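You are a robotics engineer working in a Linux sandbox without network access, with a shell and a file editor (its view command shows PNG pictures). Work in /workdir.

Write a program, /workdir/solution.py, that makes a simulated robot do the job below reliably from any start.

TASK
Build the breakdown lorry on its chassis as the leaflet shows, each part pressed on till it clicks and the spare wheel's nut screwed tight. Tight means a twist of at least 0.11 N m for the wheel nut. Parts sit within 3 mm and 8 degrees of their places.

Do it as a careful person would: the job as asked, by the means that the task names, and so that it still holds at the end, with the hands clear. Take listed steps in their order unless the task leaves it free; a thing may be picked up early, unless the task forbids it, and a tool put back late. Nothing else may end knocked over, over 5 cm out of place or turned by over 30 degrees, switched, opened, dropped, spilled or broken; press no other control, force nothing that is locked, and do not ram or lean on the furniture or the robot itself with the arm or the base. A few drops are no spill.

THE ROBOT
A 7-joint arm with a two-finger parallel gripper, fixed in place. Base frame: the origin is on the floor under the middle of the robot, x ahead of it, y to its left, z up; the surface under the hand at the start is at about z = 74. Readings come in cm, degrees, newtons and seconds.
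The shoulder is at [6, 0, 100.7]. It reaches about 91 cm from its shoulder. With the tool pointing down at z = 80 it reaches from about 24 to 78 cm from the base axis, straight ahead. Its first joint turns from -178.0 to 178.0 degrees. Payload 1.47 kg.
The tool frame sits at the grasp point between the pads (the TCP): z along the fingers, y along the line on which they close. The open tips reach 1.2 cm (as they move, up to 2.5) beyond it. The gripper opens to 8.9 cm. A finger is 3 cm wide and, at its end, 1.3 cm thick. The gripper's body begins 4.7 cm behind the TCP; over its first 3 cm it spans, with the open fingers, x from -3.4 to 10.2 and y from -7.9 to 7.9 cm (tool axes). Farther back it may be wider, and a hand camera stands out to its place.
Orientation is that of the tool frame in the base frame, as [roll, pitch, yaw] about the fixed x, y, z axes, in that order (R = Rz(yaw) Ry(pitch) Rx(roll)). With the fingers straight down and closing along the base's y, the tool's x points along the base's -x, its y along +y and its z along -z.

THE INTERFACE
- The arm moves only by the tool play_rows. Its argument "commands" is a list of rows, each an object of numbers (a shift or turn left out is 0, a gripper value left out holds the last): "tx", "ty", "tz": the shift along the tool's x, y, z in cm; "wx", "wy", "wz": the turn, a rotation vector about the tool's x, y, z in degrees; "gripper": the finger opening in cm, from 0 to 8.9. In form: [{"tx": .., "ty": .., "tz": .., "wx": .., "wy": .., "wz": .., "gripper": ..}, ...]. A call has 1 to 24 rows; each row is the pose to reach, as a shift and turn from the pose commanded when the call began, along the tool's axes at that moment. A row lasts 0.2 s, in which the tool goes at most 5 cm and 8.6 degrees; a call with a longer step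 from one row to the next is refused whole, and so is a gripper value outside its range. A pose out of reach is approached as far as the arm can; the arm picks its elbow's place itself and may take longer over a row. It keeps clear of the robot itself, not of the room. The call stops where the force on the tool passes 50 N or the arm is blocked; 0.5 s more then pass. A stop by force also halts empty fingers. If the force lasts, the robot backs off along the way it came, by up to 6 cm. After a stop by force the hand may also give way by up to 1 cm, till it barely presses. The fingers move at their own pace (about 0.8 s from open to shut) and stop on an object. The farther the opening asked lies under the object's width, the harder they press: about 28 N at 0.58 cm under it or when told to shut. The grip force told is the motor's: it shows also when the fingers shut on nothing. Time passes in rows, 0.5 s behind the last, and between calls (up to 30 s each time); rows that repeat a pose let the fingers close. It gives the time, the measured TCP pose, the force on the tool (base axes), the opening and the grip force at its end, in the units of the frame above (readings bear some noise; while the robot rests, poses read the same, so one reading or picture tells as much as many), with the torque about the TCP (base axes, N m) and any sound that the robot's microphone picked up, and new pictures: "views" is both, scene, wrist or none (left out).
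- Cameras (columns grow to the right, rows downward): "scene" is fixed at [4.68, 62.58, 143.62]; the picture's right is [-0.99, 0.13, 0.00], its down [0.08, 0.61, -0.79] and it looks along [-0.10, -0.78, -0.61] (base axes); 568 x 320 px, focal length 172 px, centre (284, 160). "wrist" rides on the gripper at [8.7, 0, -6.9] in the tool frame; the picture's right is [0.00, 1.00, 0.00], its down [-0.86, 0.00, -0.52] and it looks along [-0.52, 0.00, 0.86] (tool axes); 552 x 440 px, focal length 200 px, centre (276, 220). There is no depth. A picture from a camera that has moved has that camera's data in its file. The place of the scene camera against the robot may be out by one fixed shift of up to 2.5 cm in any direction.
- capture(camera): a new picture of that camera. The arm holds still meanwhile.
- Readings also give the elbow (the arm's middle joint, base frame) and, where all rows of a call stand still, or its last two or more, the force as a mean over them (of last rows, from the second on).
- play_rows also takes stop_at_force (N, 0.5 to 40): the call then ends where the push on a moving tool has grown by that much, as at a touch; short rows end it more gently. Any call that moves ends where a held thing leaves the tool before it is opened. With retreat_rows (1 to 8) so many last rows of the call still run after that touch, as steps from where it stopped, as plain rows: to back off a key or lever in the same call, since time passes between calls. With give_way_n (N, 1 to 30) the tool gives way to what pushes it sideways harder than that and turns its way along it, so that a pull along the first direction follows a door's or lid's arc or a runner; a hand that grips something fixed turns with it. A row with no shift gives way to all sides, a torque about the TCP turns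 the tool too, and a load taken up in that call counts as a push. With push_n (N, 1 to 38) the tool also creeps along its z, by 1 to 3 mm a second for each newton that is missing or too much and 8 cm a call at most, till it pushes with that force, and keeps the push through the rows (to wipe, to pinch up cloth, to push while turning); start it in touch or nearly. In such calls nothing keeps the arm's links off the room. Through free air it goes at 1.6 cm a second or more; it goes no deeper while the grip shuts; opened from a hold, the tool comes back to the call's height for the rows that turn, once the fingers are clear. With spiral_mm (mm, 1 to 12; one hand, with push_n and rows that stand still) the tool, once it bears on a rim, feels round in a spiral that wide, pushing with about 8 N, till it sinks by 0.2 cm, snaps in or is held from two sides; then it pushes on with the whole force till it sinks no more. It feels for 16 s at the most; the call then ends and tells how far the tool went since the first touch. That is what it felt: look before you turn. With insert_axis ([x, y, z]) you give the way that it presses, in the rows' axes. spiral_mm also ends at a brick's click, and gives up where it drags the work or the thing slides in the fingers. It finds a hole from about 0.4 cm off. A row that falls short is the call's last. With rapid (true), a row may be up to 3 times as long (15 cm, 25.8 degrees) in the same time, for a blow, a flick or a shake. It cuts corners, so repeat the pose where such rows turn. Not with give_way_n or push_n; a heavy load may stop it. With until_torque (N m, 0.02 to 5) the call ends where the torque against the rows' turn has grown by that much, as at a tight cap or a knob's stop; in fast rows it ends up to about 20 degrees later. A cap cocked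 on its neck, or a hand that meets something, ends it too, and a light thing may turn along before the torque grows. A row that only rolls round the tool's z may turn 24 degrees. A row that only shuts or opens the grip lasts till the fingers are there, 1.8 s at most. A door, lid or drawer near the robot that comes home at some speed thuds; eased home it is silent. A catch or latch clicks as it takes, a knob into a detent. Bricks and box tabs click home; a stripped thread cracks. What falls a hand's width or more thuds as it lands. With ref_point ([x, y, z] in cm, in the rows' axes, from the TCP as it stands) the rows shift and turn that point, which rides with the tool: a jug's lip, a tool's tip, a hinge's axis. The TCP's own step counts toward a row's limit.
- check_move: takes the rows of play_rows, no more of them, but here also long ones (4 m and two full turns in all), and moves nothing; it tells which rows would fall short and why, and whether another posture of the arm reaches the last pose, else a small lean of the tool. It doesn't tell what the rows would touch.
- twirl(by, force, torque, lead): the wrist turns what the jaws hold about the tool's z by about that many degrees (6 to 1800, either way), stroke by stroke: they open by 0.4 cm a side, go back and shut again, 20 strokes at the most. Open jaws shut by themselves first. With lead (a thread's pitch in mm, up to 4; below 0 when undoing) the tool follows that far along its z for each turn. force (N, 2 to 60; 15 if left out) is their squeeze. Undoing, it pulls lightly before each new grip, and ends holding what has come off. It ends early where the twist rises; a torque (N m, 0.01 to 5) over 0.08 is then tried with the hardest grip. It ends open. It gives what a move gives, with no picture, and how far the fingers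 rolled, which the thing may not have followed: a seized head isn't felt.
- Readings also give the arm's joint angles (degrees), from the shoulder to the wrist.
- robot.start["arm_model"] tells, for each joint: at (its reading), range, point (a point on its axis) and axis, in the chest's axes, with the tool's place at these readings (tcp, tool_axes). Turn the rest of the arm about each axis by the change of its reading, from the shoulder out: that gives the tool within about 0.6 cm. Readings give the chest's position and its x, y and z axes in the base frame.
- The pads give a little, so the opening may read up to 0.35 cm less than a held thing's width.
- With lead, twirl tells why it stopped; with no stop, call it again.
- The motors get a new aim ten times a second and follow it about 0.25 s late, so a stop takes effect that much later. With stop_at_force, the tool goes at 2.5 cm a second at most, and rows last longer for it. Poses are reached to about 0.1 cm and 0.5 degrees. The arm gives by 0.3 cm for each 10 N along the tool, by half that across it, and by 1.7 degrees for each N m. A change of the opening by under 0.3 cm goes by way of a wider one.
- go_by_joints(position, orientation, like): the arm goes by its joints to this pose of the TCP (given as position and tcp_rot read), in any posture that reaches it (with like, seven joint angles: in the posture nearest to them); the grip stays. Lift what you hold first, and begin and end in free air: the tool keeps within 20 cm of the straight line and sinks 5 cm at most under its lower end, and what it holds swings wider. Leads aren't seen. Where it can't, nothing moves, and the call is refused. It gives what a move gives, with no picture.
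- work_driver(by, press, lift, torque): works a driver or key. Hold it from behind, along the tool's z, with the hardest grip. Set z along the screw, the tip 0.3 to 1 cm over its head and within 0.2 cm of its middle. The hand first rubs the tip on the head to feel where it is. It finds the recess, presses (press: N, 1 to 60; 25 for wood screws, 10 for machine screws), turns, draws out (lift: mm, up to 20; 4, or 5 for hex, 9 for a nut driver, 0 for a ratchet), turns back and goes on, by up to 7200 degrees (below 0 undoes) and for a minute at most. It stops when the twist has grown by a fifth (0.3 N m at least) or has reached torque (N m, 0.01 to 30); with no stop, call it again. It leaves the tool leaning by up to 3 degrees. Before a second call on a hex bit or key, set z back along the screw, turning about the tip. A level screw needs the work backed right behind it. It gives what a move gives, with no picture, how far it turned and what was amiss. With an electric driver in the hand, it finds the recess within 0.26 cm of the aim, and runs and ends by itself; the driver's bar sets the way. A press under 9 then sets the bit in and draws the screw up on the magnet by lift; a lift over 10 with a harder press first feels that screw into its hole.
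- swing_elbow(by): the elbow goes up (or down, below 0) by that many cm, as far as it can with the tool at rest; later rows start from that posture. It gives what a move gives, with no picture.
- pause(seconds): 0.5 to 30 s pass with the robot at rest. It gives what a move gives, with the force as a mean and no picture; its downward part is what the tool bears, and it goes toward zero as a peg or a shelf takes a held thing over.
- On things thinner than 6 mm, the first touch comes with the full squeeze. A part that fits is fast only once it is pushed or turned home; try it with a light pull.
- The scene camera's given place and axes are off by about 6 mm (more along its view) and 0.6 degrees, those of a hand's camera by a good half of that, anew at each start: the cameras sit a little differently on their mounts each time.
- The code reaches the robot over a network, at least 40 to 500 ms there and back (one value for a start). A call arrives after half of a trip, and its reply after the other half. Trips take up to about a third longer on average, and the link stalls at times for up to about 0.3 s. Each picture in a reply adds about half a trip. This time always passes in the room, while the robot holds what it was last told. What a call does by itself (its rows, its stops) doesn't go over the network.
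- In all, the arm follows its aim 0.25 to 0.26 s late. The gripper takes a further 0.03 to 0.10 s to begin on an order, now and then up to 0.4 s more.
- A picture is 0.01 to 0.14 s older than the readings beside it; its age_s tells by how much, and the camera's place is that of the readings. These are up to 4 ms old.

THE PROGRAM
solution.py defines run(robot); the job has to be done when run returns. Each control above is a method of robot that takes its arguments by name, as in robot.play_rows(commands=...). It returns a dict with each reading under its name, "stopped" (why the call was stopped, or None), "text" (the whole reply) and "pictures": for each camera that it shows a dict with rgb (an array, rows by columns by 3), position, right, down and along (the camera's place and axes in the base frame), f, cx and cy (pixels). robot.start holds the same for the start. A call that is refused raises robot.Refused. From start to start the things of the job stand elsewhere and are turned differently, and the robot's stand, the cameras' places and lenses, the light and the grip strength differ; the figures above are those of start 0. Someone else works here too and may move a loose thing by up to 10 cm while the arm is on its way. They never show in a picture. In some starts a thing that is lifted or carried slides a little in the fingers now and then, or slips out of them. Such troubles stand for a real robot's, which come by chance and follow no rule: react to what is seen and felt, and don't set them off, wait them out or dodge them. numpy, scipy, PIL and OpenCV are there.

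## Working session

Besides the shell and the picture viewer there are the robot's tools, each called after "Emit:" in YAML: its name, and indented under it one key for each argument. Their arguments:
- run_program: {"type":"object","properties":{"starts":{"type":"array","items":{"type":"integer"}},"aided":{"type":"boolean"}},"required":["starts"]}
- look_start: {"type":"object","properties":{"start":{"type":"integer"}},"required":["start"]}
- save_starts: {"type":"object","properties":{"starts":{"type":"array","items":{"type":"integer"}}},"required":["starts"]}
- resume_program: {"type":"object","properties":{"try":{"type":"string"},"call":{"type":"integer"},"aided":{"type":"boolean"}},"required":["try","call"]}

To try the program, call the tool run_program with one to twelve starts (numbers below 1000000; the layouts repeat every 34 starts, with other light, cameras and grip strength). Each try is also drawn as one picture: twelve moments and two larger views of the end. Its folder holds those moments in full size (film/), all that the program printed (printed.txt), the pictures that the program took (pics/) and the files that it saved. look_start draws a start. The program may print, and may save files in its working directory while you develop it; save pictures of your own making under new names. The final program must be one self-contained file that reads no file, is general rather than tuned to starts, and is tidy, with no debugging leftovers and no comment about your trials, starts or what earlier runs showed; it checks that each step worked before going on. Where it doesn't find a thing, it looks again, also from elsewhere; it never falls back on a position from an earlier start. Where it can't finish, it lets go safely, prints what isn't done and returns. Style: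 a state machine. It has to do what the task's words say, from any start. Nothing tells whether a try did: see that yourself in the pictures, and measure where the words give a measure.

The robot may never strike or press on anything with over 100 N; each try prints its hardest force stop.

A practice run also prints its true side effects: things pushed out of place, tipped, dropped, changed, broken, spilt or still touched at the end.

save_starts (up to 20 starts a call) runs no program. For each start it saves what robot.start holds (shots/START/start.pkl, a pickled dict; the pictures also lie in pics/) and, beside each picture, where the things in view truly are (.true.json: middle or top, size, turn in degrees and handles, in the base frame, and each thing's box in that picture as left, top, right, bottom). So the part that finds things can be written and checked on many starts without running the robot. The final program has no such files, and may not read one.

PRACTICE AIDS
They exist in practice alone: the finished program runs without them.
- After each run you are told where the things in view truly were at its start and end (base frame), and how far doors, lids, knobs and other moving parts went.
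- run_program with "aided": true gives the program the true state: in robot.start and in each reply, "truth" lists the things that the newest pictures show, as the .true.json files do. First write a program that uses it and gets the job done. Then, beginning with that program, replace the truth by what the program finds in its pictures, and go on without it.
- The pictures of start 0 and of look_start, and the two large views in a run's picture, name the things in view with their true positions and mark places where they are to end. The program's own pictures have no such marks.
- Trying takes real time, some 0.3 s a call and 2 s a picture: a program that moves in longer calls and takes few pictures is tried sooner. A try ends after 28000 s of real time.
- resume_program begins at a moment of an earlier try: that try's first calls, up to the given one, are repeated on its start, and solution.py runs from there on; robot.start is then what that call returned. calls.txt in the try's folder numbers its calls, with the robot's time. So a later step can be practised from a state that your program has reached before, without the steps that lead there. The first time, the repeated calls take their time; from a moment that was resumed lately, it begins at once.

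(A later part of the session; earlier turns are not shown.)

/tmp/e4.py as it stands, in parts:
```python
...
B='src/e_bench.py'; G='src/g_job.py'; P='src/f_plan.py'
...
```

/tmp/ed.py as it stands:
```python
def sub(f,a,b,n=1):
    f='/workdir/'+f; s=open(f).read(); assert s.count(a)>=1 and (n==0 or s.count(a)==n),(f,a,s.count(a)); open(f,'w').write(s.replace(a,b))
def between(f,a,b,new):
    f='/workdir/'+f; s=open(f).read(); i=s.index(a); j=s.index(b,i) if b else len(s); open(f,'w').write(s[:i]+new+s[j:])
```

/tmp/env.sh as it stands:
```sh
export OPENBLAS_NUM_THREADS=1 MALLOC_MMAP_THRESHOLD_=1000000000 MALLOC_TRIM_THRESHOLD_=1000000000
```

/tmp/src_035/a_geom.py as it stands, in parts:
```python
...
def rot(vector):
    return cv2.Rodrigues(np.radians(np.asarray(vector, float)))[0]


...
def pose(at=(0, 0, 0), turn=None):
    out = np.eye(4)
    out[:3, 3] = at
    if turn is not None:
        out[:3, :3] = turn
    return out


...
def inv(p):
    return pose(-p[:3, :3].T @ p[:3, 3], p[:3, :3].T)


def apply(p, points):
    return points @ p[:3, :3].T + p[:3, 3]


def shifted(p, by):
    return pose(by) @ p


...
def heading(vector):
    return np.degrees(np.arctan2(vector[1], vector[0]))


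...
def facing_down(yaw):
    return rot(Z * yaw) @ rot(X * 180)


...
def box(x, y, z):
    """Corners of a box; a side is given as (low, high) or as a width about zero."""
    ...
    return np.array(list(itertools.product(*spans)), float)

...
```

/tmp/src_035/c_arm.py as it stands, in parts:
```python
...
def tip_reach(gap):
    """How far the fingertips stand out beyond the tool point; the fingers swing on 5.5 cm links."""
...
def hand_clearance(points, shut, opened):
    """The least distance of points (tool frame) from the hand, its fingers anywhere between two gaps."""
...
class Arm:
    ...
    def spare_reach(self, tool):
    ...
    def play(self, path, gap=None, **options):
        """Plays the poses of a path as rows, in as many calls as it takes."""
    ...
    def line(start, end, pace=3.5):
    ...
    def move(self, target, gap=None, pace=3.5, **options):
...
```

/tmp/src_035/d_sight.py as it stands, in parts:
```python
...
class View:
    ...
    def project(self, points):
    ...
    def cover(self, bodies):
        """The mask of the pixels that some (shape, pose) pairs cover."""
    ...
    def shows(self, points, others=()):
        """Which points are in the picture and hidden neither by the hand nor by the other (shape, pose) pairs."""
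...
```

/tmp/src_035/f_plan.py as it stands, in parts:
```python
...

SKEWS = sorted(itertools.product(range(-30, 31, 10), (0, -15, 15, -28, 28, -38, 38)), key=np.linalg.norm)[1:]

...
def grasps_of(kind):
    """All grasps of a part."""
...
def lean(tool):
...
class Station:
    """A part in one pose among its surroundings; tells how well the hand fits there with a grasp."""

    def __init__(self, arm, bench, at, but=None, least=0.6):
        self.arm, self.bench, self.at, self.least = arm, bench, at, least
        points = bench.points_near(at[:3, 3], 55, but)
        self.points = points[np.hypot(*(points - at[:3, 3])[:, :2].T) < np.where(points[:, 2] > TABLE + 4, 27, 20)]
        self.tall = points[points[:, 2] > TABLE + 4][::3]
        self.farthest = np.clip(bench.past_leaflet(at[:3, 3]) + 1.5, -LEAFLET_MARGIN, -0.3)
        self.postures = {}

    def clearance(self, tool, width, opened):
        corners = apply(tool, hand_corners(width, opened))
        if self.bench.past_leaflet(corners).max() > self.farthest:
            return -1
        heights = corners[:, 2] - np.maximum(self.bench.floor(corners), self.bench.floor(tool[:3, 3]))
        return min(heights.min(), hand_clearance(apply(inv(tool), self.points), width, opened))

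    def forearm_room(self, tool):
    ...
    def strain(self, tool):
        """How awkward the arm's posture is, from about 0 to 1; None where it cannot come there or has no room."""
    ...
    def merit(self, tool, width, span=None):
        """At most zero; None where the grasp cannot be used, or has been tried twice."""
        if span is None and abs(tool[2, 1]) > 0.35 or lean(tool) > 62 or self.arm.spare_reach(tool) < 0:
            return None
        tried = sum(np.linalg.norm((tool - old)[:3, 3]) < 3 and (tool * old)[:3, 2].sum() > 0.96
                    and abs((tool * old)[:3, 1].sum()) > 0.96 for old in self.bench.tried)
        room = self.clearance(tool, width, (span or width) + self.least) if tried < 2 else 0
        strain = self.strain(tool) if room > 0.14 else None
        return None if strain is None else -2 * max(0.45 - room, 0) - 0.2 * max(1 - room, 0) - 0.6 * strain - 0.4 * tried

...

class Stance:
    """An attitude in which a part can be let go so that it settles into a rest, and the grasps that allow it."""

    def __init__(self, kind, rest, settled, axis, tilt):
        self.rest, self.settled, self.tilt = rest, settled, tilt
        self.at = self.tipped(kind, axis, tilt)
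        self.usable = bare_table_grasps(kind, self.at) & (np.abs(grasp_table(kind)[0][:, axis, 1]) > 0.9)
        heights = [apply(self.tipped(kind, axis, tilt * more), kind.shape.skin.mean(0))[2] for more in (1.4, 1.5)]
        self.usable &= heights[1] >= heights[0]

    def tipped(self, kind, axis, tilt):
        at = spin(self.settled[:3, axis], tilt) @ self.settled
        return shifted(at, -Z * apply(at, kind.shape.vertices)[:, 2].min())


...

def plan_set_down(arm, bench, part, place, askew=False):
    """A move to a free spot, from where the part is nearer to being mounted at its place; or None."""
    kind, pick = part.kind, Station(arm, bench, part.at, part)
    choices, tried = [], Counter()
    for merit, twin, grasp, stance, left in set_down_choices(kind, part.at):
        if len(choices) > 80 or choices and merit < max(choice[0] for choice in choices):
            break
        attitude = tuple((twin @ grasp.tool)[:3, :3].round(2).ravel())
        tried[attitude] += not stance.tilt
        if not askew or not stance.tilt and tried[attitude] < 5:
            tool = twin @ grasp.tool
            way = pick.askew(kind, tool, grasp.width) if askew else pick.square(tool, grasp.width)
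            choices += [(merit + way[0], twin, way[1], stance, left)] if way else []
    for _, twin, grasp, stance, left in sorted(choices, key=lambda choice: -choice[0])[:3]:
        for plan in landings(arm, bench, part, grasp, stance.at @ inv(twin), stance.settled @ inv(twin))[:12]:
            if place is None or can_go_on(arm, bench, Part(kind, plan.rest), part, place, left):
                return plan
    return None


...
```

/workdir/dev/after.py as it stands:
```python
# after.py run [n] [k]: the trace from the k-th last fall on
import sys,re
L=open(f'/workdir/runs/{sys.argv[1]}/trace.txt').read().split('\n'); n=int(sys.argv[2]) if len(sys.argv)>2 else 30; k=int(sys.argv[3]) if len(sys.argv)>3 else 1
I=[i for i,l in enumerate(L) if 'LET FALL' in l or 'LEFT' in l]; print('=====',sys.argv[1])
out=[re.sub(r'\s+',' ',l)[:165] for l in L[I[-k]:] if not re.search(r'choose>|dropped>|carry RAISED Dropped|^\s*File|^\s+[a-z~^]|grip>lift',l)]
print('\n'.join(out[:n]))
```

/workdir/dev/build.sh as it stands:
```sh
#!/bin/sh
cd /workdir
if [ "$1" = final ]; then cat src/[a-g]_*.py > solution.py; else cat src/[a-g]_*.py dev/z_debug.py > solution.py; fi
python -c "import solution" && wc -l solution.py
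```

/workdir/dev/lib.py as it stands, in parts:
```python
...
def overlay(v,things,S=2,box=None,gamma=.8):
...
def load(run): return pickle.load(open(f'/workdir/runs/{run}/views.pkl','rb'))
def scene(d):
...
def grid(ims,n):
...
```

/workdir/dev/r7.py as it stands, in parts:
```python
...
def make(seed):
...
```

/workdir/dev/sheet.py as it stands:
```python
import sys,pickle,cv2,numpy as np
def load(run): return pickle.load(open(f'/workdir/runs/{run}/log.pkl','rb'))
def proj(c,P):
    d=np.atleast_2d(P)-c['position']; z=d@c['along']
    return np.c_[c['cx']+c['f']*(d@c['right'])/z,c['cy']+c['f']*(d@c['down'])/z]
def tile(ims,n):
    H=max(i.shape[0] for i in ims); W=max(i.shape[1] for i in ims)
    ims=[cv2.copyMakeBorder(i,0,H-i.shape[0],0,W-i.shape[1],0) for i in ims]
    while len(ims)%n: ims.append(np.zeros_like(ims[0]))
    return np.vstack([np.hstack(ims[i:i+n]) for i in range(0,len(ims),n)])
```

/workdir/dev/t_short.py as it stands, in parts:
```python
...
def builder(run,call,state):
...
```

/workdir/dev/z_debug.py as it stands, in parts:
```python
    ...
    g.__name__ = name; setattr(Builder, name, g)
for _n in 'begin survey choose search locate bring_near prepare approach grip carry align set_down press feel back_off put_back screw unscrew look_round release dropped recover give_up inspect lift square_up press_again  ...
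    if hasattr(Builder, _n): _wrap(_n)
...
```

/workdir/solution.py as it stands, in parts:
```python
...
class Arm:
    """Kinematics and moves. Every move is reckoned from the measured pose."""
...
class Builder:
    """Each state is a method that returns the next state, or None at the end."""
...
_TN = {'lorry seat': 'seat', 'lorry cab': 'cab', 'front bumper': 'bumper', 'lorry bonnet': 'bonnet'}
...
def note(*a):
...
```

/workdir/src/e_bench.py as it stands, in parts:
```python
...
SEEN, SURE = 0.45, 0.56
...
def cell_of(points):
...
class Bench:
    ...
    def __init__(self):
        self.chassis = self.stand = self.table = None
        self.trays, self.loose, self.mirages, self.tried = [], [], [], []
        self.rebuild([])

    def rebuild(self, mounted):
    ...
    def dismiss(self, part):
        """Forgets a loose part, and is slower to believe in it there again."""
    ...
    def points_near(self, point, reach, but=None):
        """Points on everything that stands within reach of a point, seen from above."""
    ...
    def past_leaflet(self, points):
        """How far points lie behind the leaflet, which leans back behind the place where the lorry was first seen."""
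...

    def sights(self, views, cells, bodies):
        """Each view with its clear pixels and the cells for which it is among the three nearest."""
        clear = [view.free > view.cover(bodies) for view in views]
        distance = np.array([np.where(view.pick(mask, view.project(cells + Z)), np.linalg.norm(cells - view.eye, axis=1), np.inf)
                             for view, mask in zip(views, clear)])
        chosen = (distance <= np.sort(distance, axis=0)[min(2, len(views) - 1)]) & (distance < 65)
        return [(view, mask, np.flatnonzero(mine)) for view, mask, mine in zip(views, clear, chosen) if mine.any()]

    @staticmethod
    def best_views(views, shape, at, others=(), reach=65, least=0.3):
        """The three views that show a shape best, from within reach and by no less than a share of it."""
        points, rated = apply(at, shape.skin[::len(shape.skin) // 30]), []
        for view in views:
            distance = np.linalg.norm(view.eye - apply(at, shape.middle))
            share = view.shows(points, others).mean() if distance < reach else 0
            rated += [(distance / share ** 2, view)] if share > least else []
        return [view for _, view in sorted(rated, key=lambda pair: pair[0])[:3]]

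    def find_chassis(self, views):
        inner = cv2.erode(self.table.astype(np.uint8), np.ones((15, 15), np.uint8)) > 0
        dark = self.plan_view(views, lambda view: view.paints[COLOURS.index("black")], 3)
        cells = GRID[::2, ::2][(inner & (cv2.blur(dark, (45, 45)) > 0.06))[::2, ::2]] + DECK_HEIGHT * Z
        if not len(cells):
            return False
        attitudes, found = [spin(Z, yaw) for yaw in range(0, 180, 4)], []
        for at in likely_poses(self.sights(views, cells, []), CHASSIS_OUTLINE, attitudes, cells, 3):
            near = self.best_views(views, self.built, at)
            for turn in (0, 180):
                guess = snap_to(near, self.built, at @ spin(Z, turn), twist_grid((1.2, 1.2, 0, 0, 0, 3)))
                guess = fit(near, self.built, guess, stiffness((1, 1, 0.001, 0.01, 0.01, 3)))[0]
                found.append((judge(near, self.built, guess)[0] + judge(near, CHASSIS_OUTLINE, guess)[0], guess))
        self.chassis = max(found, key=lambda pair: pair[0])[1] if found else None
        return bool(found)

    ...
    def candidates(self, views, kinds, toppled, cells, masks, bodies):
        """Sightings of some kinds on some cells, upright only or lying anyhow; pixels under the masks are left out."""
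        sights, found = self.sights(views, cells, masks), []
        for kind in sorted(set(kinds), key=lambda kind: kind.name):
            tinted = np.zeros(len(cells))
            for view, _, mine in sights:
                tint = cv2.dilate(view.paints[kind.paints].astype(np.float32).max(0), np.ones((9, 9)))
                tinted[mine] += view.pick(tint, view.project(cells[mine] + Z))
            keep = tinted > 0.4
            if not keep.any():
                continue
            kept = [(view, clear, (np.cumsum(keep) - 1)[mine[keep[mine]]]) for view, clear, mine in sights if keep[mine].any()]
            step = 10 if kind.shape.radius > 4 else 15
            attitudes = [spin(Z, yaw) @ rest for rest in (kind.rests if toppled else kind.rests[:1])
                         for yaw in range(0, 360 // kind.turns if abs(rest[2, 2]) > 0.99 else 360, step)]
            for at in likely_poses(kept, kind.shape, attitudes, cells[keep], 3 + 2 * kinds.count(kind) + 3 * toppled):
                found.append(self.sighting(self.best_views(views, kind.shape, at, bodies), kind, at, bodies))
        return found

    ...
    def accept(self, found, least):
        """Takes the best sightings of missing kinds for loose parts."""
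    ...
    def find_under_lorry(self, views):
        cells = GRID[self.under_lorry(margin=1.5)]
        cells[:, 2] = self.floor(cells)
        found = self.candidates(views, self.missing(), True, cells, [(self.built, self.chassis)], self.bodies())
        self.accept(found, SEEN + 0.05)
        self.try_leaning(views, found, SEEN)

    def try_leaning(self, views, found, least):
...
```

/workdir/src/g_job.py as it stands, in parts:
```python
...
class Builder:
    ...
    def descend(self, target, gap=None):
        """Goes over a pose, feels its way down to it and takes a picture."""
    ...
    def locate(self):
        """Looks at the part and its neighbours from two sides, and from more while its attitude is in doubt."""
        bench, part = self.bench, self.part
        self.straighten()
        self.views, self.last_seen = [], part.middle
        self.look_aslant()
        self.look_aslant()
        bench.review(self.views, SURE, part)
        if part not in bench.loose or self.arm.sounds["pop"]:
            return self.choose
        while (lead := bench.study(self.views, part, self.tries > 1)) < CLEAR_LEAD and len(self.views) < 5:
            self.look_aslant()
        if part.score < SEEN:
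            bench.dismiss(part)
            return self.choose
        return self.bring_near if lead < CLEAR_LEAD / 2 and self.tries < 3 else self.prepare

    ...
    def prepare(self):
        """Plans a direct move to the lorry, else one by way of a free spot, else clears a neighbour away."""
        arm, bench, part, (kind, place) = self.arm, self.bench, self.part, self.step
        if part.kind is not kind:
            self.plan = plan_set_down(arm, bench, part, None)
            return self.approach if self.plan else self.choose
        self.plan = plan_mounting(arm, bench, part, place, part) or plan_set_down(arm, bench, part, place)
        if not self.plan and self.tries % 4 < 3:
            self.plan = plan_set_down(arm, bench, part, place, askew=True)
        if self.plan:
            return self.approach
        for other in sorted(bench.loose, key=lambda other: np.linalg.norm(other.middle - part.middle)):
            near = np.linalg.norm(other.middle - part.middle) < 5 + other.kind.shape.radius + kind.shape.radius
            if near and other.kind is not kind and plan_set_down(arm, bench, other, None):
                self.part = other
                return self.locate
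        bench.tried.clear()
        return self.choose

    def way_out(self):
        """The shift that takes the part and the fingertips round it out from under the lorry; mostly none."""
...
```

View /workdir/dev/v.png

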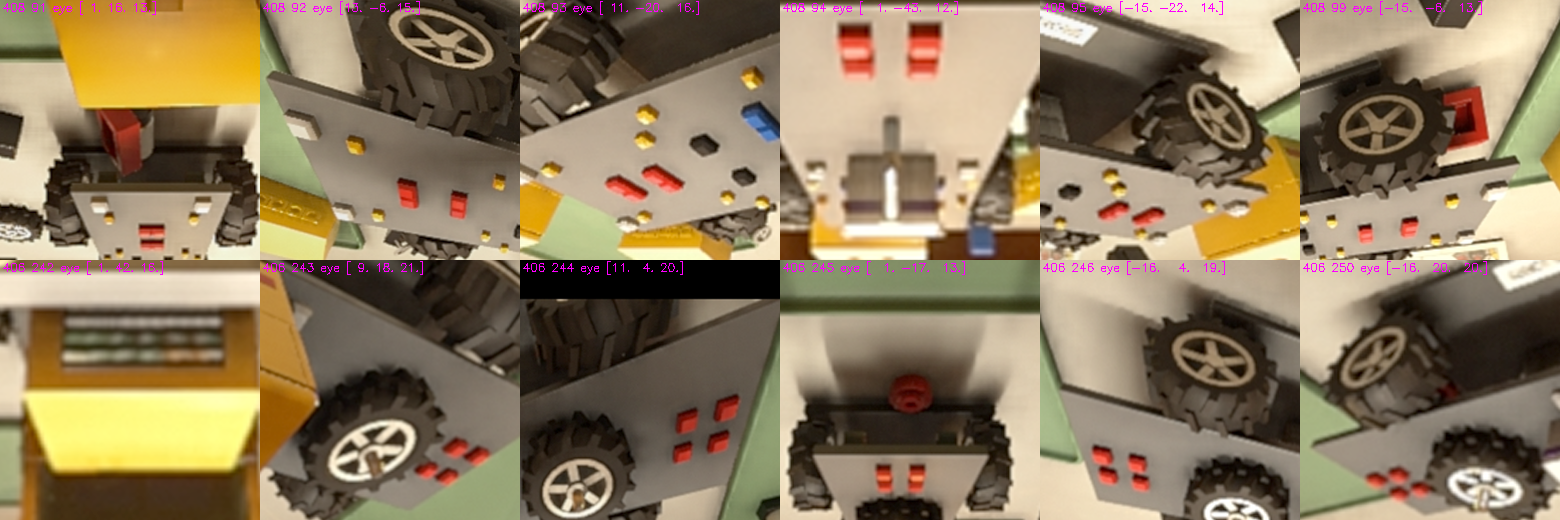

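```bash
cd /workdir/dev; . /tmp/env.sh; python r8.py "[('035_start408',89,'look_under','drive motor'),('035_start408',119,'look_under','drive motor')]"; cat > s1.py <<'E'
from t_short import *
import sys
def why(run,call):
    b=builder(run,call,'prepare'); p=b.part; B=b.bench; arm=b.arm; k=p.kind
    print(run,k.name,apply(inv(B.chassis),p.middle),p.at[2,:3],'shoulder',arm.shoulder)
    pick=Station(arm,B,p.at,p); C=Counter(); best=[]
    for tw in k.twins:
      for g in grasps_of(k):
        t=p.at@tw@g.tool
        if abs(t[2,1])>.35 or lean(t)>62: continue
        if arm.spare_reach(t)<0: C['reach']+=1; continue
        room=pick.clearance(t,g.width,g.width+.6); best.append((round(room,2),round(lean(t)),g.width,round(heading(t[:,2])-heading(B.chassis[:,0]))))
        if room<.14: C['room']+=1; continue
        if pick.forearm_room(t)<0: C['forearm']+=1; continue
        if pick.strain(t) is None: C['strain']+=1; continue
        C['ok']+=1
    print(C,sorted(best)[::-1][:6]); return b
if __name__=='__main__':
    why('035_start402',142); why('035_start406',322)
E
python s1.py
```

```text
035_start408 89 look_under drive motor [60.7, 6.6, 75.3] 120 6 (0.00/0.50>0.50) (0.00/0.56>0.50) 
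     8s
035_start408 119 look_under drive motor [60.7, 6.6, 75.3] 120 6 (0.00/0.53>0.50) (0.00/0.57>0.50) 
     9s
035_start402 seat [-6.46 19.7  -5.45] [ 0. -1.  0.] shoulder [  6.     0.01 100.71]
Counter({'reach': 3106, 'room': 639, 'forearm': 5}) [(np.float64(0.49), 40, np.float64(4.0), 101), (np.float64(0.23), 40, np.float64(4.0), 101), (np.float64(0.23), 40, np.float64(4.0), 101), (np.float64(0.19), 40, np.float64(4.0), 101), (np.float64(0.17), 40, np.float64(4.0), 101), (np.float64(0.01), 40, np.float64(4.0), 101)]
035_start406 wheel nut [11.77 -0.8  -5.86] [-0.  0. -1.] shoulder [  6.     0.01 100.71]
Counter({'room': 9468, 'reach': 1308}) [(np.float64(-0.01), 60, np.float64(2.6), 169), (np.float64(-0.01), 60, np.float64(2.6), 169), (np.float64(-0.1), 60, np.float64(2.6), 169), (np.float64(-0.1), 60, np.float64(2.6), 169), (np.float64(-0.18), 60, np.float64(2.6), 169), (np.float64(-0.18), 60, np.float64(2.6), 169)]
```

```bash
cd /workdir/dev; . /tmp/env.sh; python - <<'E'
exec(open('/tmp/ed.py').read())
between('src/e_bench.py','    def sights(self','    @staticmethod\n    def best_views','''    @staticmethod
    def sights(views, cells, masks=(), bodies=()):
        """Each view with its pixels outside the masks, and the cells for which it is among the three nearest that show them."""
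        clear, distance = [view.free > view.cover(masks) for view in views], []
        for view, mask in zip(views, clear):
            shown = view.pick(mask, view.project(cells + Z))
            shown[shown] = view.shows(cells[shown] + Z, [body for body in bodies if masks is not bodies])
            distance.append(np.where(shown, np.linalg.norm(cells - view.eye, axis=1), np.inf))
        chosen = np.array(distance) <= np.minimum(np.sort(distance, axis=0)[min(2, len(views) - 1)], 65)
        return [(view, mask, np.flatnonzero(mine)) for view, mask, mine in zip(views, clear, chosen) if mine.any()]

''')
sub('src/e_bench.py','self.sights(views, cells, [])','self.sights(views, cells)')
sub('src/e_bench.py','self.sights(views, cells, masks), []','self.sights(views, cells, masks, bodies), []')
sub('src/e_bench.py','[body for body in bodies if masks is not bodies]','bodies')
E
python r8.py "[('035_start408',89,'look_under','drive motor'),('035_start408',119,'look_under','drive motor'),('035_start406',241,'look_under','wheel nut'),('035_start406',276,'look_under','wheel nut'),('035_start406',339,'look_under','wheel nut'),('035_start406',370,'look_under','wheel nut')]"; cd ..; python dev/after.py 035_start405 22 4 | cut -c1-150;  python dev/after.py 035_start409 14 4 | cut -c1-150
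```

```text
035_start408 89 look_under drive motor [60.7, 6.6, 75.3] 120 6 (0.48/0.48>0.50) (0.00/0.41>0.50) 
     6s
035_start408 119 look_under drive motor [60.7, 6.6, 75.3] 120 6 (0.47/0.47>0.50) (0.00/0.48>0.50) 
     8s
035_start406 241 look_under wheel nut [61.2, -3.9, 74.7] 180 6 (0.57/0.57>0.50) (0.00/0.00>0.50) 
     +wheel nut [61.21 -4.35 74.76] tilt 0 s0.57 3s
035_start406 276 look_under wheel nut [61.2, -3.9, 74.7] 180 6 (0.57/0.57>0.50) (0.00/0.00>0.50) 
     +wheel nut [61.21 -4.31 74.76] tilt 0 s0.57 3s
035_start406 339 look_under wheel nut [61.2, -3.9, 74.7] 180 6 (0.56/0.56>0.50) (0.00/0.00>0.50) 
     +wheel nut [61.25 -4.32 74.76] tilt 0 s0.56 3s
035_start406 370 look_under wheel nut [61.2, -3.9, 74.7] 180 6 (0.58/0.58>0.50) (0.00/0.00>0.50) 
     +wheel nut [61.21 -4.3  74.76] tilt 0 s0.58 3s
===== 035_start405
 ! LET FALL [52.06 10.34 87.52]
[35 142s] look_round>choose +battery pack[46.97 11.37 75.29]up1.0s0.75
[37 154s] locate>prepare views 2 score 0.74 up 1.00 est-true [-0.03 0.01 0. ] -0.1 tilt 0 lead 225
[37 154s] prepare>approach final True w 3.4 q 1.61 skew 0 lean 0 tip [-0. 0. 1.25]
 ! 41 approach stopped in row 10: the force on the tool changed None [-1.5, -1.3, 2.1] [46.97, 11.4, 78.16] 
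[41 177s] approach RAISED Blocked("stopped in row 10: the force on the tool changed by as much as was asked; the commanded pose now lies on the row's 
[42 180s] recover>choose above 0.79
[45 190s] locate>prepare -cab +cab[41.24 16.22 77.7 ]up1.0s0.75 views 2 score 0.75 up 1.00 est-true [-0.03 -0.02 0.02] -0.4 tilt 0 lead 181
[45 190s] prepare>approach final True w 3.4 q 1.22 skew 0 lean 0 tip [-0. 0. 1.25]
 ! 50 approach stopped in row 10: the force on the tool changed None [-1.1, -0.1, 0.3] [47.07, 11.29, 78.02] 
[50 218s] approach RAISED Blocked("stopped in row 10: the force on the tool changed by as much as was asked; the commanded pose now lies on the row's 
[51 221s] recover>choose above 0.76
[54 231s] locate>prepare views 2 score 0.75 up 1.00 est-true [-0.02 0. 0.02] -0.1 tilt 0 lead 175
[54 231s] prepare>approach final True w 3.4 q -0.16 skew 0 lean 20 tip [-0.51 0. 2.23]
[62 263s] approach>grip above 0.72
[66 271s] align>press chassis [-0.01 0.03 -0.05] est-true [0.02 0.61 0.04] -0.0 tilt 1 hand 0.80 n789 SLID [ -0.54 -0.2 -12. ] track 0.70
 ! 71 press stopped in row 9: the force on the tool changed None [0.4, 0.2, -0.4] [57.08, 7.45, 85.84] 
[71 281s] press>feel off [0.1 0.06 0.76] F [0.4, 0.2, -0.4]
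 ! 72 feel stopped in row 2: it sank and bears again, or is None [-0.5, 0.4, 1.1] [56.94, 7.9, 85.25] 
[72 287s] feel>back_off off [-0.04 0.51 0.17] F [-0.5, 0.4, 1.1]
[73 290s] back_off>carry hand 0.90 n789 SLID [ -0.54 -0.2 -12. ]
[75 294s] align>press chassis [0.01 0.02 0.06] est-true [-0.05 0.35 0.22] -0.1 tilt 12 hand 0.91 n789 SLID [ -0.54 -0.2 -12. ] track 0.62
===== 035_start409
 ! LET FALL [63.64 12.27 88.79]
[87 306s] look_round>choose +dashboard[66.63 15.63 76.56]up0.0s0.55
[89 327s] locate>choose -dashboard +dashboard[61.98 20.17 75.06]up0.0s0.76
[92 341s] locate>prepare views 2 score 0.73 up 0.09 mid-true [-0. -0.04 0.07] tilt 86 lead 65
[92 341s] prepare>locate 
[95 382s] locate>prepare views 2 score 0.79 up 1.00 est-true [0.02 0.01 0.01] 0.6 tilt 0 lead 902
[95 382s] prepare>approach final False w 6.0 q 0.00 skew 0 lean 0 tip [ 0. -0. 4.45]
[102 417s] approach>grip above 0.73
[106 427s] align>set_down chassis [0. 0. 0.] est-true [ 0.14 -0.01 -0.02] 0.2 tilt 0 hand 0.84 n851
 ! 108 set_down stopped in row 9: the force on the tool changed None [-0.3, 0.3, -0.5] [59.84, 31.38, 80.91] 
[110 437s] set_down>choose 
[113 446s] locate>prepare views 2 score 0.74 up 0.09 mid-true [-0.01 -0.03 0.07] tilt 86 lead 131
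[113 446s] prepare>approach final False w 5.2 q 0.00 skew 0 lean 25 tip [0.65 0. 0.75]
[122 480s] approach>grip OUT [-0. 1.5 0.4] above 0.43
```

```bash
cd /workdir/dev; . /tmp/env.sh; python - <<'E'
from lib import *
L=[d for d in load('035_start405') if 36<d['call']<64 and d['state'] in('approach','grip')]
ims=[]
for d in L[:3]:
    v,B=scene(d); print(d['call'],d['state'],d['gap'],d['tool'][:3,3],heading(d['tool'][:,0]),[(t['name'],t['centre'],t['yaw']) for t in d['truth'] if t['name'] in('lorry cab','battery pack','light bar','crane post')],[(p.kind.name,p.middle) for p in B.loose if p.kind.name=='cab'])
    ims.append(overlay(v,[p.body for p in B.loose],1))
cv2.imwrite('v.png',grid(ims,3))
E
grep -n "^4[01]\|^50" ../runs/035_start405/calls.txt | cut -c1-250 | head -5
```

```text
39 approach 4.37 [47.04 11.34 83.22] -40.900000000000006 [('lorry cab', [41.3, 16.2, 77.7], -106.0), ('battery pack', [47.0, 11.4, 75.3], -41.0), ('crane post', [38.9, -4.5, 76.3], 44.0), ('light bar', [37.6, 3.9, 74.9], -34.0)] [('cab', array([42.75, 16.29, 77.69]))]
48 approach 4.36 [46.94 11.31 83.26] -41.300000000000004 [('lorry cab', [41.3, 16.2, 77.7], -106.0), ('battery pack', [47.0, 11.4, 75.3], -41.0), ('crane post', [38.9, -4.5, 76.3], 44.0), ('light bar', [37.6, 3.9, 74.9], -34.0)] [('cab', array([41.24, 16.22, 77.7 ]))]
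57 approach 5.16 [45.35 12.79 83.72] -41.09999999999999 [('lorry cab', [41.3, 16.2, 77.7], -106.0), ('battery pack', [47.0, 11.4, 75.3], -41.0), ('crane post', [38.9, -4.5, 76.3], 44.0), ('light bar', [37.6, 3.9, 74.9], -34.0)] [('cab', array([41.24, 16.22, 77.7 ]))]
40:40 174.0 s play_rows
41:41 176.8 s play_rows
50:50 218.4 s play_rows
400:400 1291.6 s play_rows
401:401 1294.5 s play_rows
```

View /workdir/dev/v.png

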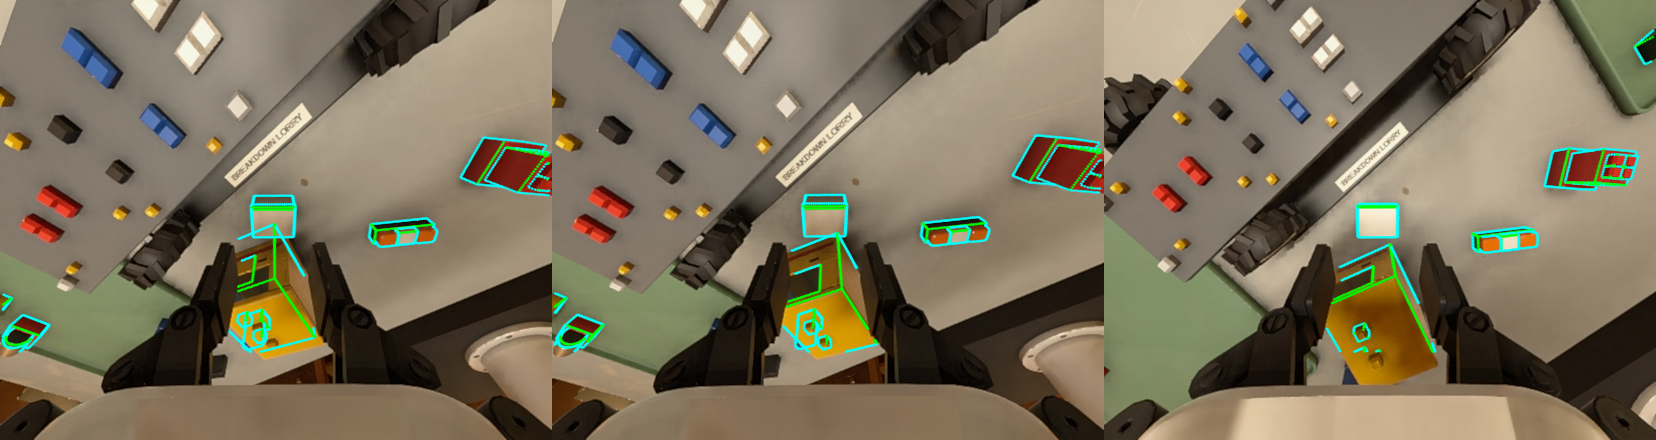

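```bash
cd /workdir/dev; . /tmp/env.sh; python - <<'E'
exec(open('/tmp/ed.py').read())
sub('src/e_bench.py','''        self.accept(found, SEEN + 0.05)
        self.try_leaning(views, found, SEEN)
''','''        self.accept(found, SEEN)
        self.try_leaning(views, found, SEEN)
''')
sub('src/g_job.py','''        if part.score < SEEN:
            bench.dismiss(part)''','''        if part.score < SEEN - 0.003 * self.tries:
            bench.dismiss(part)''')
sub('src/f_plan.py','''class Stance:''','''def ways_to_drag(bench, part):
    """Level shifts that nothing bars and that end with the part in the open and near the robot; the best come first."""
    cloud = apply(part.at, part.kind.shape.cloud[::2])
    others = bench.points_near(part.middle, 30, part)
    barriers, around = KDTree(others[others[:, 2] > cloud[:, 2].min() + 0.15]), KDTree(others[:, :2])
    snug, ways = min(barriers.query(cloud)[0].min() - 0.05, 0.3), []
    for bearing in range(0, 360, 15):
        for length in np.arange(0.5, 8.1, 0.5):
            way = rot(Z * bearing) @ X * length
            if barriers.query(cloud + way)[0].min() < snug or not bench.table[cell_of(cloud + way)].all():
                break
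            room = min(around.query((cloud + way)[:, :2])[0].mean(), -bench.past_leaflet(cloud + way).max(), 6)
            ways.append((room + 0.1 * length - 0.5 * max(np.hypot(*(part.middle + way)[:2]) - 68, 0), way))
    return [way for _, way in sorted(ways, key=lambda pair: -pair[0]) if np.linalg.norm(way) > 1.9]


def plan_dragging(arm, bench, part):
    """The tool pose in which the shut fingertips bear on top of a part, and the shift by which they drag it; or None."""
    cloud, station = apply(part.at, part.kind.shape.cloud), Station(arm, bench, part.at, part, least=0)
    top, tools = cloud[cloud[:, 2] > cloud[:, 2].max() - 0.2], []
    for yaw, tilt in itertools.product(range(0, 360, 15), (-45, -30, -15, 0, 15, 30, 45, 55, 61)):
        turn = facing_down(yaw) @ rot(Y * tilt)
        tip = turn @ (-1.5 * np.sign(turn[2, 0]) * bool(tilt), 0, tip_reach(0))
        for edge in (0, 0.6):
            spot = top.mean(0) + edge * (top[(top @ turn[:, 2]).argmin()] - top.mean(0))
            merit = station.merit(pose(spot - tip, turn), 0)
            tools += [] if merit is None else [(merit - edge - 0.01 * abs(tilt), pose(spot - tip, turn))]
    for way, (_, tool) in itertools.product(ways_to_drag(bench, part)[:12], sorted(tools, key=lambda pair: -pair[0])[:12]):
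        if all(station.merit(shifted(tool, share * way), 0) is not None for share in (0.3, 0.6, 1)):
            return tool, way
    return None


class Stance:''')
E
cat > s2.py <<'E'
from r7 import *
def two(seed):
    if isinstance(seed,tuple): b=builder(*seed,'prepare'); ri=-1
    else: b,ri,run=make(seed)
    p=b.part; b.tries=2; nxt=b.prepare().__name__
    if nxt!='choose': return None
    t=time.time(); d=plan_dragging(b.arm,b.bench,p); t=time.time()-t; where=apply(inv(b.bench.chassis),p.middle).round(1); after=None
    if d: p.at=shifted(p.at,d[1]); after=b.prepare().__name__
    print(seed,p.kind.name,ri,where,round(b.bench.chassis[0,3]),len(b.bench.mounted),d and (round(lean(d[0])),(inv(b.bench.chassis)[:3,:3]@d[1]).round(1)),after,f'{t:.0f}s',flush=True)
if __name__=='__main__':
    with Pool(2) as P: P.map(two,eval(sys.argv[1]),1)
E
python s2.py "[('035_start402',142),('035_start406',322)]"; (timeout 1500 python s2.py "range(150)" > /tmp/s2.txt 2>&1 &) ; sleep 500; cat /tmp/s2.txt
```

```text
('035_start402', 142) seat -1 [-6.5 19.7 -5.4] 62 4 None None 1s
('035_start406', 322) wheel nut -1 [11.8 -0.8 -5.9] 62 9 None None 1s
Still running in the background as job /tmp/bash_jobs.1000/2d4ac5d0c58a (pid 7633).
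```

```bash
cd /workdir/dev; . /tmp/env.sh; cat > s3.py <<'E'
from r7 import *
for seed in eval(sys.argv[1]):
    b=builder(*seed,'prepare') if isinstance(seed,tuple) else make(seed)[0]
    part,arm,bench=b.part,b.arm,b.bench
    cloud, station = apply(part.at, part.kind.shape.cloud), Station(arm, bench, part.at, part, least=0)
    top, C, R = cloud[cloud[:, 2] > cloud[:, 2].max() - 0.2], Counter(), []
    for yaw, tilt in itertools.product(range(0, 360, 15), (-45, -30, -15, 0, 15, 30, 45, 55, 61)):
        turn = facing_down(yaw) @ rot(Y * tilt)
        tip = turn @ (-1.5 * np.sign(turn[2, 0]) * bool(tilt), 0, tip_reach(0))
        for edge in (0, 0.6):
            spot = top.mean(0) + edge * (top[(top @ turn[:, 2]).argmin()] - top.mean(0)); t=pose(spot-tip,turn)
            if arm.spare_reach(t)<0: C['reach']+=1; continue
            room=station.clearance(t,0,0); R.append((round(float(room),2),yaw,tilt,edge,round(float(station.forearm_room(t)),1),round(float(arm.spare_reach(t)),1),round(float(turn[2,0]),1)))
            if room<.14: C['room']+=1; continue
            if station.forearm_room(t)<0: C['forearm']+=1; continue
            C['strain' if station.strain(t) is None else 'ok']+=1
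    print(seed,C,sorted(R)[::-1][:8],[w.round(1) for w in ways_to_drag(bench,part)[:3]])
E
python s3.py "[('035_start402',142),('035_start406',322)]"; cat /tmp/s2.txt
```

```text
('035_start402', 142) Counter({'reach': 284, 'room': 144, 'forearm': 4}) [(1.05, 0, 45, 0, -2.8, 11.9, 0.7), (0.87, 15, 45, 0.6, -2.7, 11.8, 0.7), (0.63, 0, 45, 0.6, -2.5, 12.6, 0.7), (0.62, 345, 45, 0.6, -1.7, 12.3, 0.7), (0.09, 30, 55, 0, -4.4, 11.0, 0.8), (-0.04, 30, 55, 0.6, -4.2, 10.9, 0.8), (-0.1, 45, 61, 0.6, -3.5, 7.8, 0.9), (-0.46, 330, 55, 0.6, -2.6, 12.6, 0.8)] [array([-6.9,  4. ,  0. ]), array([-7.,  0.,  0.]), array([-6.8,  1.8,  0. ])]
('035_start406', 322) Counter({'room': 382, 'reach': 50}) [(-0.8, 90, 61, 0.6, 2.4, 9.6, 0.9), (-0.89, 60, 61, 0.6, -0.8, 21.6, 0.9), (-1.0, 75, 61, 0.6, -0.6, 15.6, 0.9), (-1.03, 90, 61, 0, 2.2, 9.8, 0.9), (-1.04, 105, 61, 0.6, 2.1, 4.0, 0.9), (-1.08, 60, 61, 0, -0.9, 21.6, 0.9), (-1.16, 90, 55, 0.6, 3.6, 10.7, 0.8), (-1.16, 75, 61, 0, -0.8, 15.7, 0.9)] [array([-7.7, -2.1,  0. ]), array([-7.2, -1.9,  0. ]), array([-6.9, -4. ,  0. ])]
8 light bar 1 [-14.1   3.4  -5.9] 49 10 (61, array([-0., -8., -0.])) approach 1s
15 crane post 3 [-7.5 18.2 -4.3] 67 13 None None 2s
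32 crane post 2 [-0.3  1.8 -4.2] 57 13 None None 1s
55 crane jib 2 [ 5.  10.5 -5.6] 67 14 None None 1s
41 wheel nut 1 [-1.6 -1.  -4.8] 67 9 None None 2s
74 dashboard 3 [ 0.7 -2.7 -4.2] 57 2 None None 1s
92 bumper 0 [ 0.8  0.1 -4.8] 49 6 None None 1s
```

```bash
sleep 240; cat /tmp/s2.txt; pgrep -f s2.py | wc -l; cd /workdir/dev; . /tmp/env.sh; python falls.py 034 | grep -B1 FAILED | grep -v "^--" | grep -v "+[0-9]*$"
```

```text
8 light bar 1 [-14.1   3.4  -5.9] 49 10 (61, array([-0., -8., -0.])) approach 1s
15 crane post 3 [-7.5 18.2 -4.3] 67 13 None None 2s
32 crane post 2 [-0.3  1.8 -4.2] 57 13 None None 1s
55 crane jib 2 [ 5.  10.5 -5.6] 67 14 None None 1s
41 wheel nut 1 [-1.6 -1.  -4.8] 67 9 None None 2s
74 dashboard 3 [ 0.7 -2.7 -4.2] 57 2 None None 1s
92 bumper 0 [ 0.8  0.1 -4.8] 49 6 None None 1s
90 wheel nut 1 [-1.5  0.2 -4.8] 62 9 None None 1s
126 seat 4 [-9.2 18.2 -5.4] 62 4 None None 1s
128 light bar 2 [10.9  7.4 -5.6] 67 10 None None 1s
4
  381 light bar: [-2.3 20.2 -5.8] tilt 96 FAILED
  332 spare wheel: [ 28.1 -12.9  -4. ] tilt 156 FAILED
start304
  51 drive motor: [-24.5   0.6   2. ] tilt 0 FAILED
  419 wheel nut: [  9.4 -14.4  -5.9] tilt 180 FAILED
  451 wheel nut: [7.2 0.  2.7] tilt 180 FAILED
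  485 wheel nut: [ 7.2 -0.1  2.7] tilt 180 FAILED
  521 wheel nut: [8.3 2.  2.7] tilt 180 FAILED
  552 exhaust stack: [ 1. -3.  4.] tilt 0 FAILED
  369 wheel nut: [-14.8 -16.9  -5.3] tilt 90 FAILED
  439 wheel nut: [ 7.2 -0.1  2.7] tilt 180 FAILED
  507 wheel nut: [7.1 0.1 2.7] tilt 180 FAILED
  543 wheel nut: [7.2 0.  2.7] tilt 180 FAILED
  652 crane jib: [ 19.5 -10.8  -5. ] tilt 87 FAILED
start311
  69 dashboard: [-4.4 -0.2  1.6] tilt 95 FAILED
```

```bash
cd /workdir/dev; . /tmp/env.sh; pkill -f s2.py; tail -n +11 /tmp/s2.txt; python - <<'E'
exec(open('/tmp/ed.py').read())
s=open('/workdir/src/f_plan.py').read(); i=s.index('def ways_to_drag'); j=s.index('class Stance:'); open('/tmp/drag.py','w').write(s[i:j]); open('/workdir/src/f_plan.py','w').write(s[:i]+s[j:])
sub('src/f_plan.py','return min(heights.min(), hand_clearance(apply(inv(tool), self.points), width, opened))','return min(heights.min(), hand_clearance(apply(inv(tool), self.points), width, opened) + self.bench.waived)')
sub('src/e_bench.py','''        self.trays, self.loose, self.mirages, self.tried = [], [], [], []
''','''        self.trays, self.loose, self.mirages, self.tried = [], [], [], []
        self.waived = 0
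''')
E
cat > s2.py <<'E'
from r7 import *
import lib
def two(seed):
    if isinstance(seed,tuple): b=builder(*seed,'prepare'); ri=-1
    else: b,ri,run=make(seed)
    p=b.part; b.tries=2; out=[]
    for w,g in ((0.2,10.8),(0.4,10.8),(0.4,9.8),(0.4,8.8)):
        b.part=p; b.bench.waived=w; lib.FOREARM_GIRTH=g; nxt=b.prepare().__name__; out.append(nxt)
        if nxt=='approach': out.append(round(lean(p.at@b.plan.grasp.entry))); break
    print(seed,p.kind.name,ri,apply(inv(b.bench.chassis),p.middle).round(1),out,flush=True)
if __name__=='__main__':
    with Pool(2) as P: P.map(two,eval(sys.argv[1]),1)
E
timeout 550 python s2.py "[('035_start402',142),('035_start406',322),8,15,55,126,128,32,74]"
```

```text
('035_start402', 142) seat -1 [-6.5 19.7 -5.4] ['choose', 'choose', 'choose', 'choose']
8 light bar 1 [-14.1   3.4  -5.9] ['approach', 60]
('035_start406', 322) wheel nut -1 [11.8 -0.8 -5.9] ['approach', 60]
15 crane post 3 [-7.5 18.2 -4.3] ['choose', 'choose', 'choose', 'choose']
55 crane jib 2 [ 5.  10.5 -5.6] ['choose', 'choose', 'choose', 'choose']
126 seat 4 [-9.2 18.2 -5.4] ['choose', 'choose', 'choose', 'choose']
128 light bar 2 [10.9  7.4 -5.6] ['approach', 0]
74 dashboard 3 [ 0.7 -2.7 -4.2] ['choose', 'choose', 'choose', 'choose']
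32 crane post 2 [-0.3  1.8 -4.2] ['choose', 'choose', 'choose', 'choose']
```

```bash
cd /workdir/dev; . /tmp/env.sh; cat > s3.py <<'E'
from r7 import *
def f(seed):
    b=builder(*seed,'prepare') if isinstance(seed,tuple) else make(seed)[0]
    part,arm,bench=b.part,b.arm,b.bench; bench.waived=.2
    cloud, station = apply(part.at, part.kind.shape.cloud), Station(arm, bench, part.at, part, least=0)
    top, C, R = cloud[cloud[:, 2] > cloud[:, 2].max() - 0.2], Counter(), []
    for yaw, tilt, way in itertools.product(range(0, 360, 15), range(5,56,5), (-40,-20,0,20,40)):
        turn = rot(rot(Z*(way+heading(part.middle-arm.shoulder)))@Y*-tilt)@facing_down(yaw)
        tips = box(3,1.3,(0,tip_reach(0)))@turn.T; tip=tips[tips[:,2].argmin()]
        t=pose(top.mean(0)-tip,turn)
        if arm.spare_reach(t)<0: C['reach']+=1; continue
        room=station.clearance(t,0,0)
        if room<.14: C['room']+=1; continue
        R.append((round(float(station.forearm_room(t)),1),yaw,tilt,way,round(float(room),2),round(float(arm.spare_reach(t)),1),station.strain(t) is not None))
    print(seed,part.middle,C,len(R),sum(r[-1] for r in R),sorted(R)[::-1][:3],[r for r in sorted(R)[::-1] if r[-1]][:3],flush=True)
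with Pool(2) as P: P.map(f,eval(sys.argv[1]),1)
E
python s3.py "[('035_start402',142),15,126,55]"
```

```text
('035_start402', 142) [81.71 -5.59 75.17] Counter({'room': 1070, 'reach': 202}) 48 14 [(2.0, 90, 30, 20, 2.01, 8.2, True), (1.8, 105, 30, 20, 0.6, 8.6, True), (1.6, 270, 30, 0, 1.7, 8.7, True)] [(2.0, 90, 30, 20, 2.01, 8.2, True), (1.8, 105, 30, 20, 0.6, 8.6, True), (1.6, 270, 30, 0, 1.7, 8.7, True)]
15 [85.13 15.49 76.3 ] Counter({'room': 761, 'reach': 542}) 17 2 [(0.6, 105, 35, -40, 0.34, 2.0, True), (0.4, 270, 35, -40, 0.77, 2.4, True), (-0.4, 285, 40, -40, 0.71, 3.1, False)] [(0.6, 105, 35, -40, 0.34, 2.0, True), (0.4, 270, 35, -40, 0.77, 2.4, True)]
126 [80.22  2.19 75.17] Counter({'room': 1208, 'reach': 106}) 6 3 [(2.2, 270, 30, 0, 0.49, 10.3, True), (2.2, 90, 30, 0, 0.49, 10.3, True), (2.1, 285, 40, -40, 0.49, 9.3, True)] [(2.2, 270, 30, 0, 0.49, 10.3, True), (2.2, 90, 30, 0, 0.49, 10.3, True), (2.1, 285, 40, -40, 0.49, 9.3, True)]
55 [ 77.36 -11.96  74.95] Counter({'room': 1320}) 0 0 [] []
```

```bash
cd /workdir/dev; . /tmp/env.sh; python - <<'E'
exec(open('/tmp/ed.py').read())
sub('src/f_plan.py','hand_clearance(apply(inv(tool), self.points), width, opened) + self.bench.waived)','hand_clearance(apply(inv(tool), self.points), width, opened))')
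sub('src/e_bench.py','''        self.waived = 0
''','')
sub('src/f_plan.py','''SKEWS = sorted(''','''ROOMY, TIGHT = 0.14, -0.06
SKEWS = sorted(''')
sub('src/f_plan.py','''but=None, least=0.6):
        self.arm, self.bench, self.at, self.least = arm, bench, at, least
''','''but=None, least=0.6, margin=ROOMY):
        self.arm, self.bench, self.at, self.least, self.margin = arm, bench, at, least, margin
''')
sub('src/f_plan.py','''if tried < 2 else 0
        strain = self.strain(tool) if room > 0.14 else None''','''if tried < 2 else -1
        strain = self.strain(tool) if room > self.margin else None''')
sub('src/f_plan.py','''def plan_set_down(arm, bench, part, place, askew=False):''','''def plan_set_down(arm, bench, part, place, askew=False, margin=ROOMY):''')
sub('src/f_plan.py','''    kind, pick = part.kind, Station(arm, bench, part.at, part)
    choices''','''    kind, pick = part.kind, Station(arm, bench, part.at, part, margin=margin)
    choices''')
sub('src/f_plan.py','''class Stance:''','''def plan_dragging(arm, bench, part):
    """The tool pose in which the shut fingertips bear on top of a part, and a shift that drags it nearer; or None."""
    cloud, station = apply(part.at, part.kind.shape.cloud), Station(arm, bench, part.at, part, least=0)
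    top, tips = cloud[cloud[:, 2] > cloud[:, 2].max() - 0.2].mean(0), box(3.0, 1.3, (0, tip_reach(0)))
    outward, barriers, tools = rot(Z * heading(top - arm.shoulder)), KDTree(station.points), []
    for tilt, aside, yaw in itertools.product(range(5, 46, 5), (0, -20, 20, -40, 40), range(0, 360, 15)):
        turn = rot(outward @ rot(Z * aside) @ Y * -tilt) @ facing_down(yaw)
        tools.append(pose(top - turn @ tips[(tips @ turn[2]).argmin()], turn))
    tools = [tool for tool in tools if station.merit(tool, 0, 0) is not None]
    for length, aside in itertools.product((6, 4, 2.5), (0, -30, 30, -60, 60, -90, 90)):
        way = outward @ rot(Z * aside) @ X * -length
        steps = np.outer((0.3, 0.65, 1), way)
        for tool in tools if barriers.query(cloud + steps[:, None])[0].min() > 0.25 else ():
            if all(station.merit(shifted(tool, step), 0, 0) is not None for step in steps):
                return tool, way
    return None


class Stance:''')
sub('src/g_job.py','''        """Plans a direct move to the lorry, else one by way of a free spot, else clears a neighbour away."""''',
'''        """Plans a direct move to the lorry, else one by way of a free spot, else clears a neighbour away.

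        The last resorts are a grasp with next to no room, and dragging the part.
        """''')
sub('src/g_job.py','''        bench.tried.clear()
        return self.choose

    def way_out''','''        self.plan = plan_set_down(arm, bench, part, place, margin=TIGHT)
        return self.approach if self.plan else self.drag

    def drag(self):
        """Draws a part that no grasp reaches towards the robot, with the shut fingertips on top of it."""
        arm, part = self.arm, self.part
        self.bench.tried.clear()
        if plan := plan_dragging(arm, self.bench, part):
            tool, way = plan
            self.descend(shifted(tool, 1.5 * Z), 0)
            arm.play(arm.line(arm.pose, shifted(tool, -0.5 * Z), 0.15), stop_at_force=3)
            arm.play(arm.line(arm.pose, shifted(arm.pose, way), 0.4), push_n=3, insert_axis=(-arm.pose[2, :3]).tolist())
            arm.move(shifted(arm.pose, 3 * Z), pace=1)
            part.at = shifted(part.at, way)
        return self.choose

    def way_out''')
sub('dev/z_debug.py','check_stack look_under','check_stack look_under drag')
E
cat > s2.py <<'E'
from r7 import *
def two(seed):
    if isinstance(seed,tuple): b=builder(*seed,'prepare'); ri=-1
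    else: b,ri,run=make(seed)
    p=b.part; b.tries=2; out=[apply(inv(b.bench.chassis),p.middle).round(1)]
    for _ in range(3):
        nxt=b.prepare().__name__; out.append(nxt)
        if nxt!='drag': break
        t=time.time(); d=plan_dragging(b.arm,b.bench,p); out.append(f'{time.time()-t:.0f}s')
        if not d: break
        p.at=shifted(p.at,d[1]); out+=[round(lean(d[0])),apply(inv(b.bench.chassis),p.middle).round(1)]
    print(seed,p.kind.name,ri,*out,flush=True)
if __name__=='__main__':
    with Pool(2) as P: P.map(two,eval(sys.argv[1]),1)
E
timeout 550 python s2.py "[('035_start402',142),('035_start406',322),8,15,55,126,128]"
```

```text
('035_start402', 142) seat -1 [-6.5 19.7 -5.4] drag 1s 30 [-12.4  20.1  -5.4] approach
8 light bar 1 [-14.1   3.4  -5.9] drag 2s
15 crane post 3 [-7.5 18.2 -4.3] drag 1s 35 [-11.4  17.4  -4.3] drag 1s 45 [-15.7  13.3  -4.3] approach
55 crane jib 2 [ 5.  10.5 -5.6] drag 2s
126 seat 4 [-9.2 18.2 -5.4] drag 1s 30 [-15.2  18.   -5.4] drag 1s 40 [-9.2 18.7 -5.4] drag 0s 45 [-15.2  18.5  -5.4]
('035_start406', 322) wheel nut -1 [11.8 -0.8 -5.9] drag 2s
128 light bar 2 [10.9  7.4 -5.6] approach
```

```bash
cd /workdir/dev; . /tmp/env.sh; python - <<'E'
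exec(open('/tmp/ed.py').read())
sub('src/f_plan.py','''    for length, aside in itertools.product((6, 4, 2.5), (0, -30, 30, -60, 60, -90, 90)):
        way = outward @ rot(Z * aside) @ X * -length
''','''    from_lorry = np.sign((top - bench.chassis[:3, 3]) @ outward @ Y)
    for length, aside in itertools.product((6, 4, 2.5), (0, 30, -30, 60, 90)):
        way = outward @ rot(Z * -aside * from_lorry) @ X * -length
''')
sub('src/g_job.py','''        self.plan = plan_set_down(arm, bench, part, place, margin=TIGHT)
''','''        self.plan = plan_set_down(arm, bench, part, place, False, TIGHT) or plan_set_down(arm, bench, part, place, True, TIGHT)
''')
E
timeout 550 python s2.py "[('035_start402',142),('035_start406',322),8,15,126]"
```

```text
('035_start402', 142) seat -1 [-6.5 19.7 -5.4] drag 1s 30 [-12.4  20.1  -5.4] approach
8 light bar 1 [-14.1   3.4  -5.9] approach
15 crane post 3 [-7.5 18.2 -4.3] drag 1s 35 [-11.4  17.4  -4.3] drag 1s 45 [-15.7  13.3  -4.3] approach
126 seat 4 [-9.2 18.2 -5.4] drag 1s 30 [-15.2  18.   -5.4] drag 2s 30 [-19.1  17.5  -5.4] drag 1s 40 [-25.1  16.5  -5.4]
('035_start406', 322) wheel nut -1 [11.8 -0.8 -5.9] approach
```

```bash
cd /workdir; . /tmp/env.sh; cat > dev/z_drag.py <<'E'

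# ---- dev only: drags each of the first parts once
_DONE, _prep, _merit, _drag = set(), Builder.prepare, Station.merit, Builder.drag
def _p(b):
    k = len(b.bench.mounted)
    if k >= 4: return None
    if k in _DONE: return _prep(b)
    _DONE.add(k); return b.drag
_p.__name__ = 'prepare'; Builder.prepare = _p
Station.merit = lambda s, t, w, span=None: None if span == 0 and lean(t) < 28 else _merit(s, t, w, span)
def _d(b):
    m = b.part.middle; r = _drag(b); note('     DRAG', b.part.kind.name, m, '->', b.part.middle, [t['centre'] for t in b.arm.reply.get('truth', []) if _TN.get(t['name'], t['name']) == b.part.kind.name]); return r
_d.__name__ = 'drag'; Builder.drag = _d
_c3 = Arm.call
def _c(s, control, **a):
    r = _c3(s, control, **a)
    if 'push_n' in a: note('     PUSH', r['text'][:300])
    return r
Arm.call = _c
E
sh dev/build.sh; cat dev/z_drag.py >> solution.py
```

```text
2427 solution.py
```

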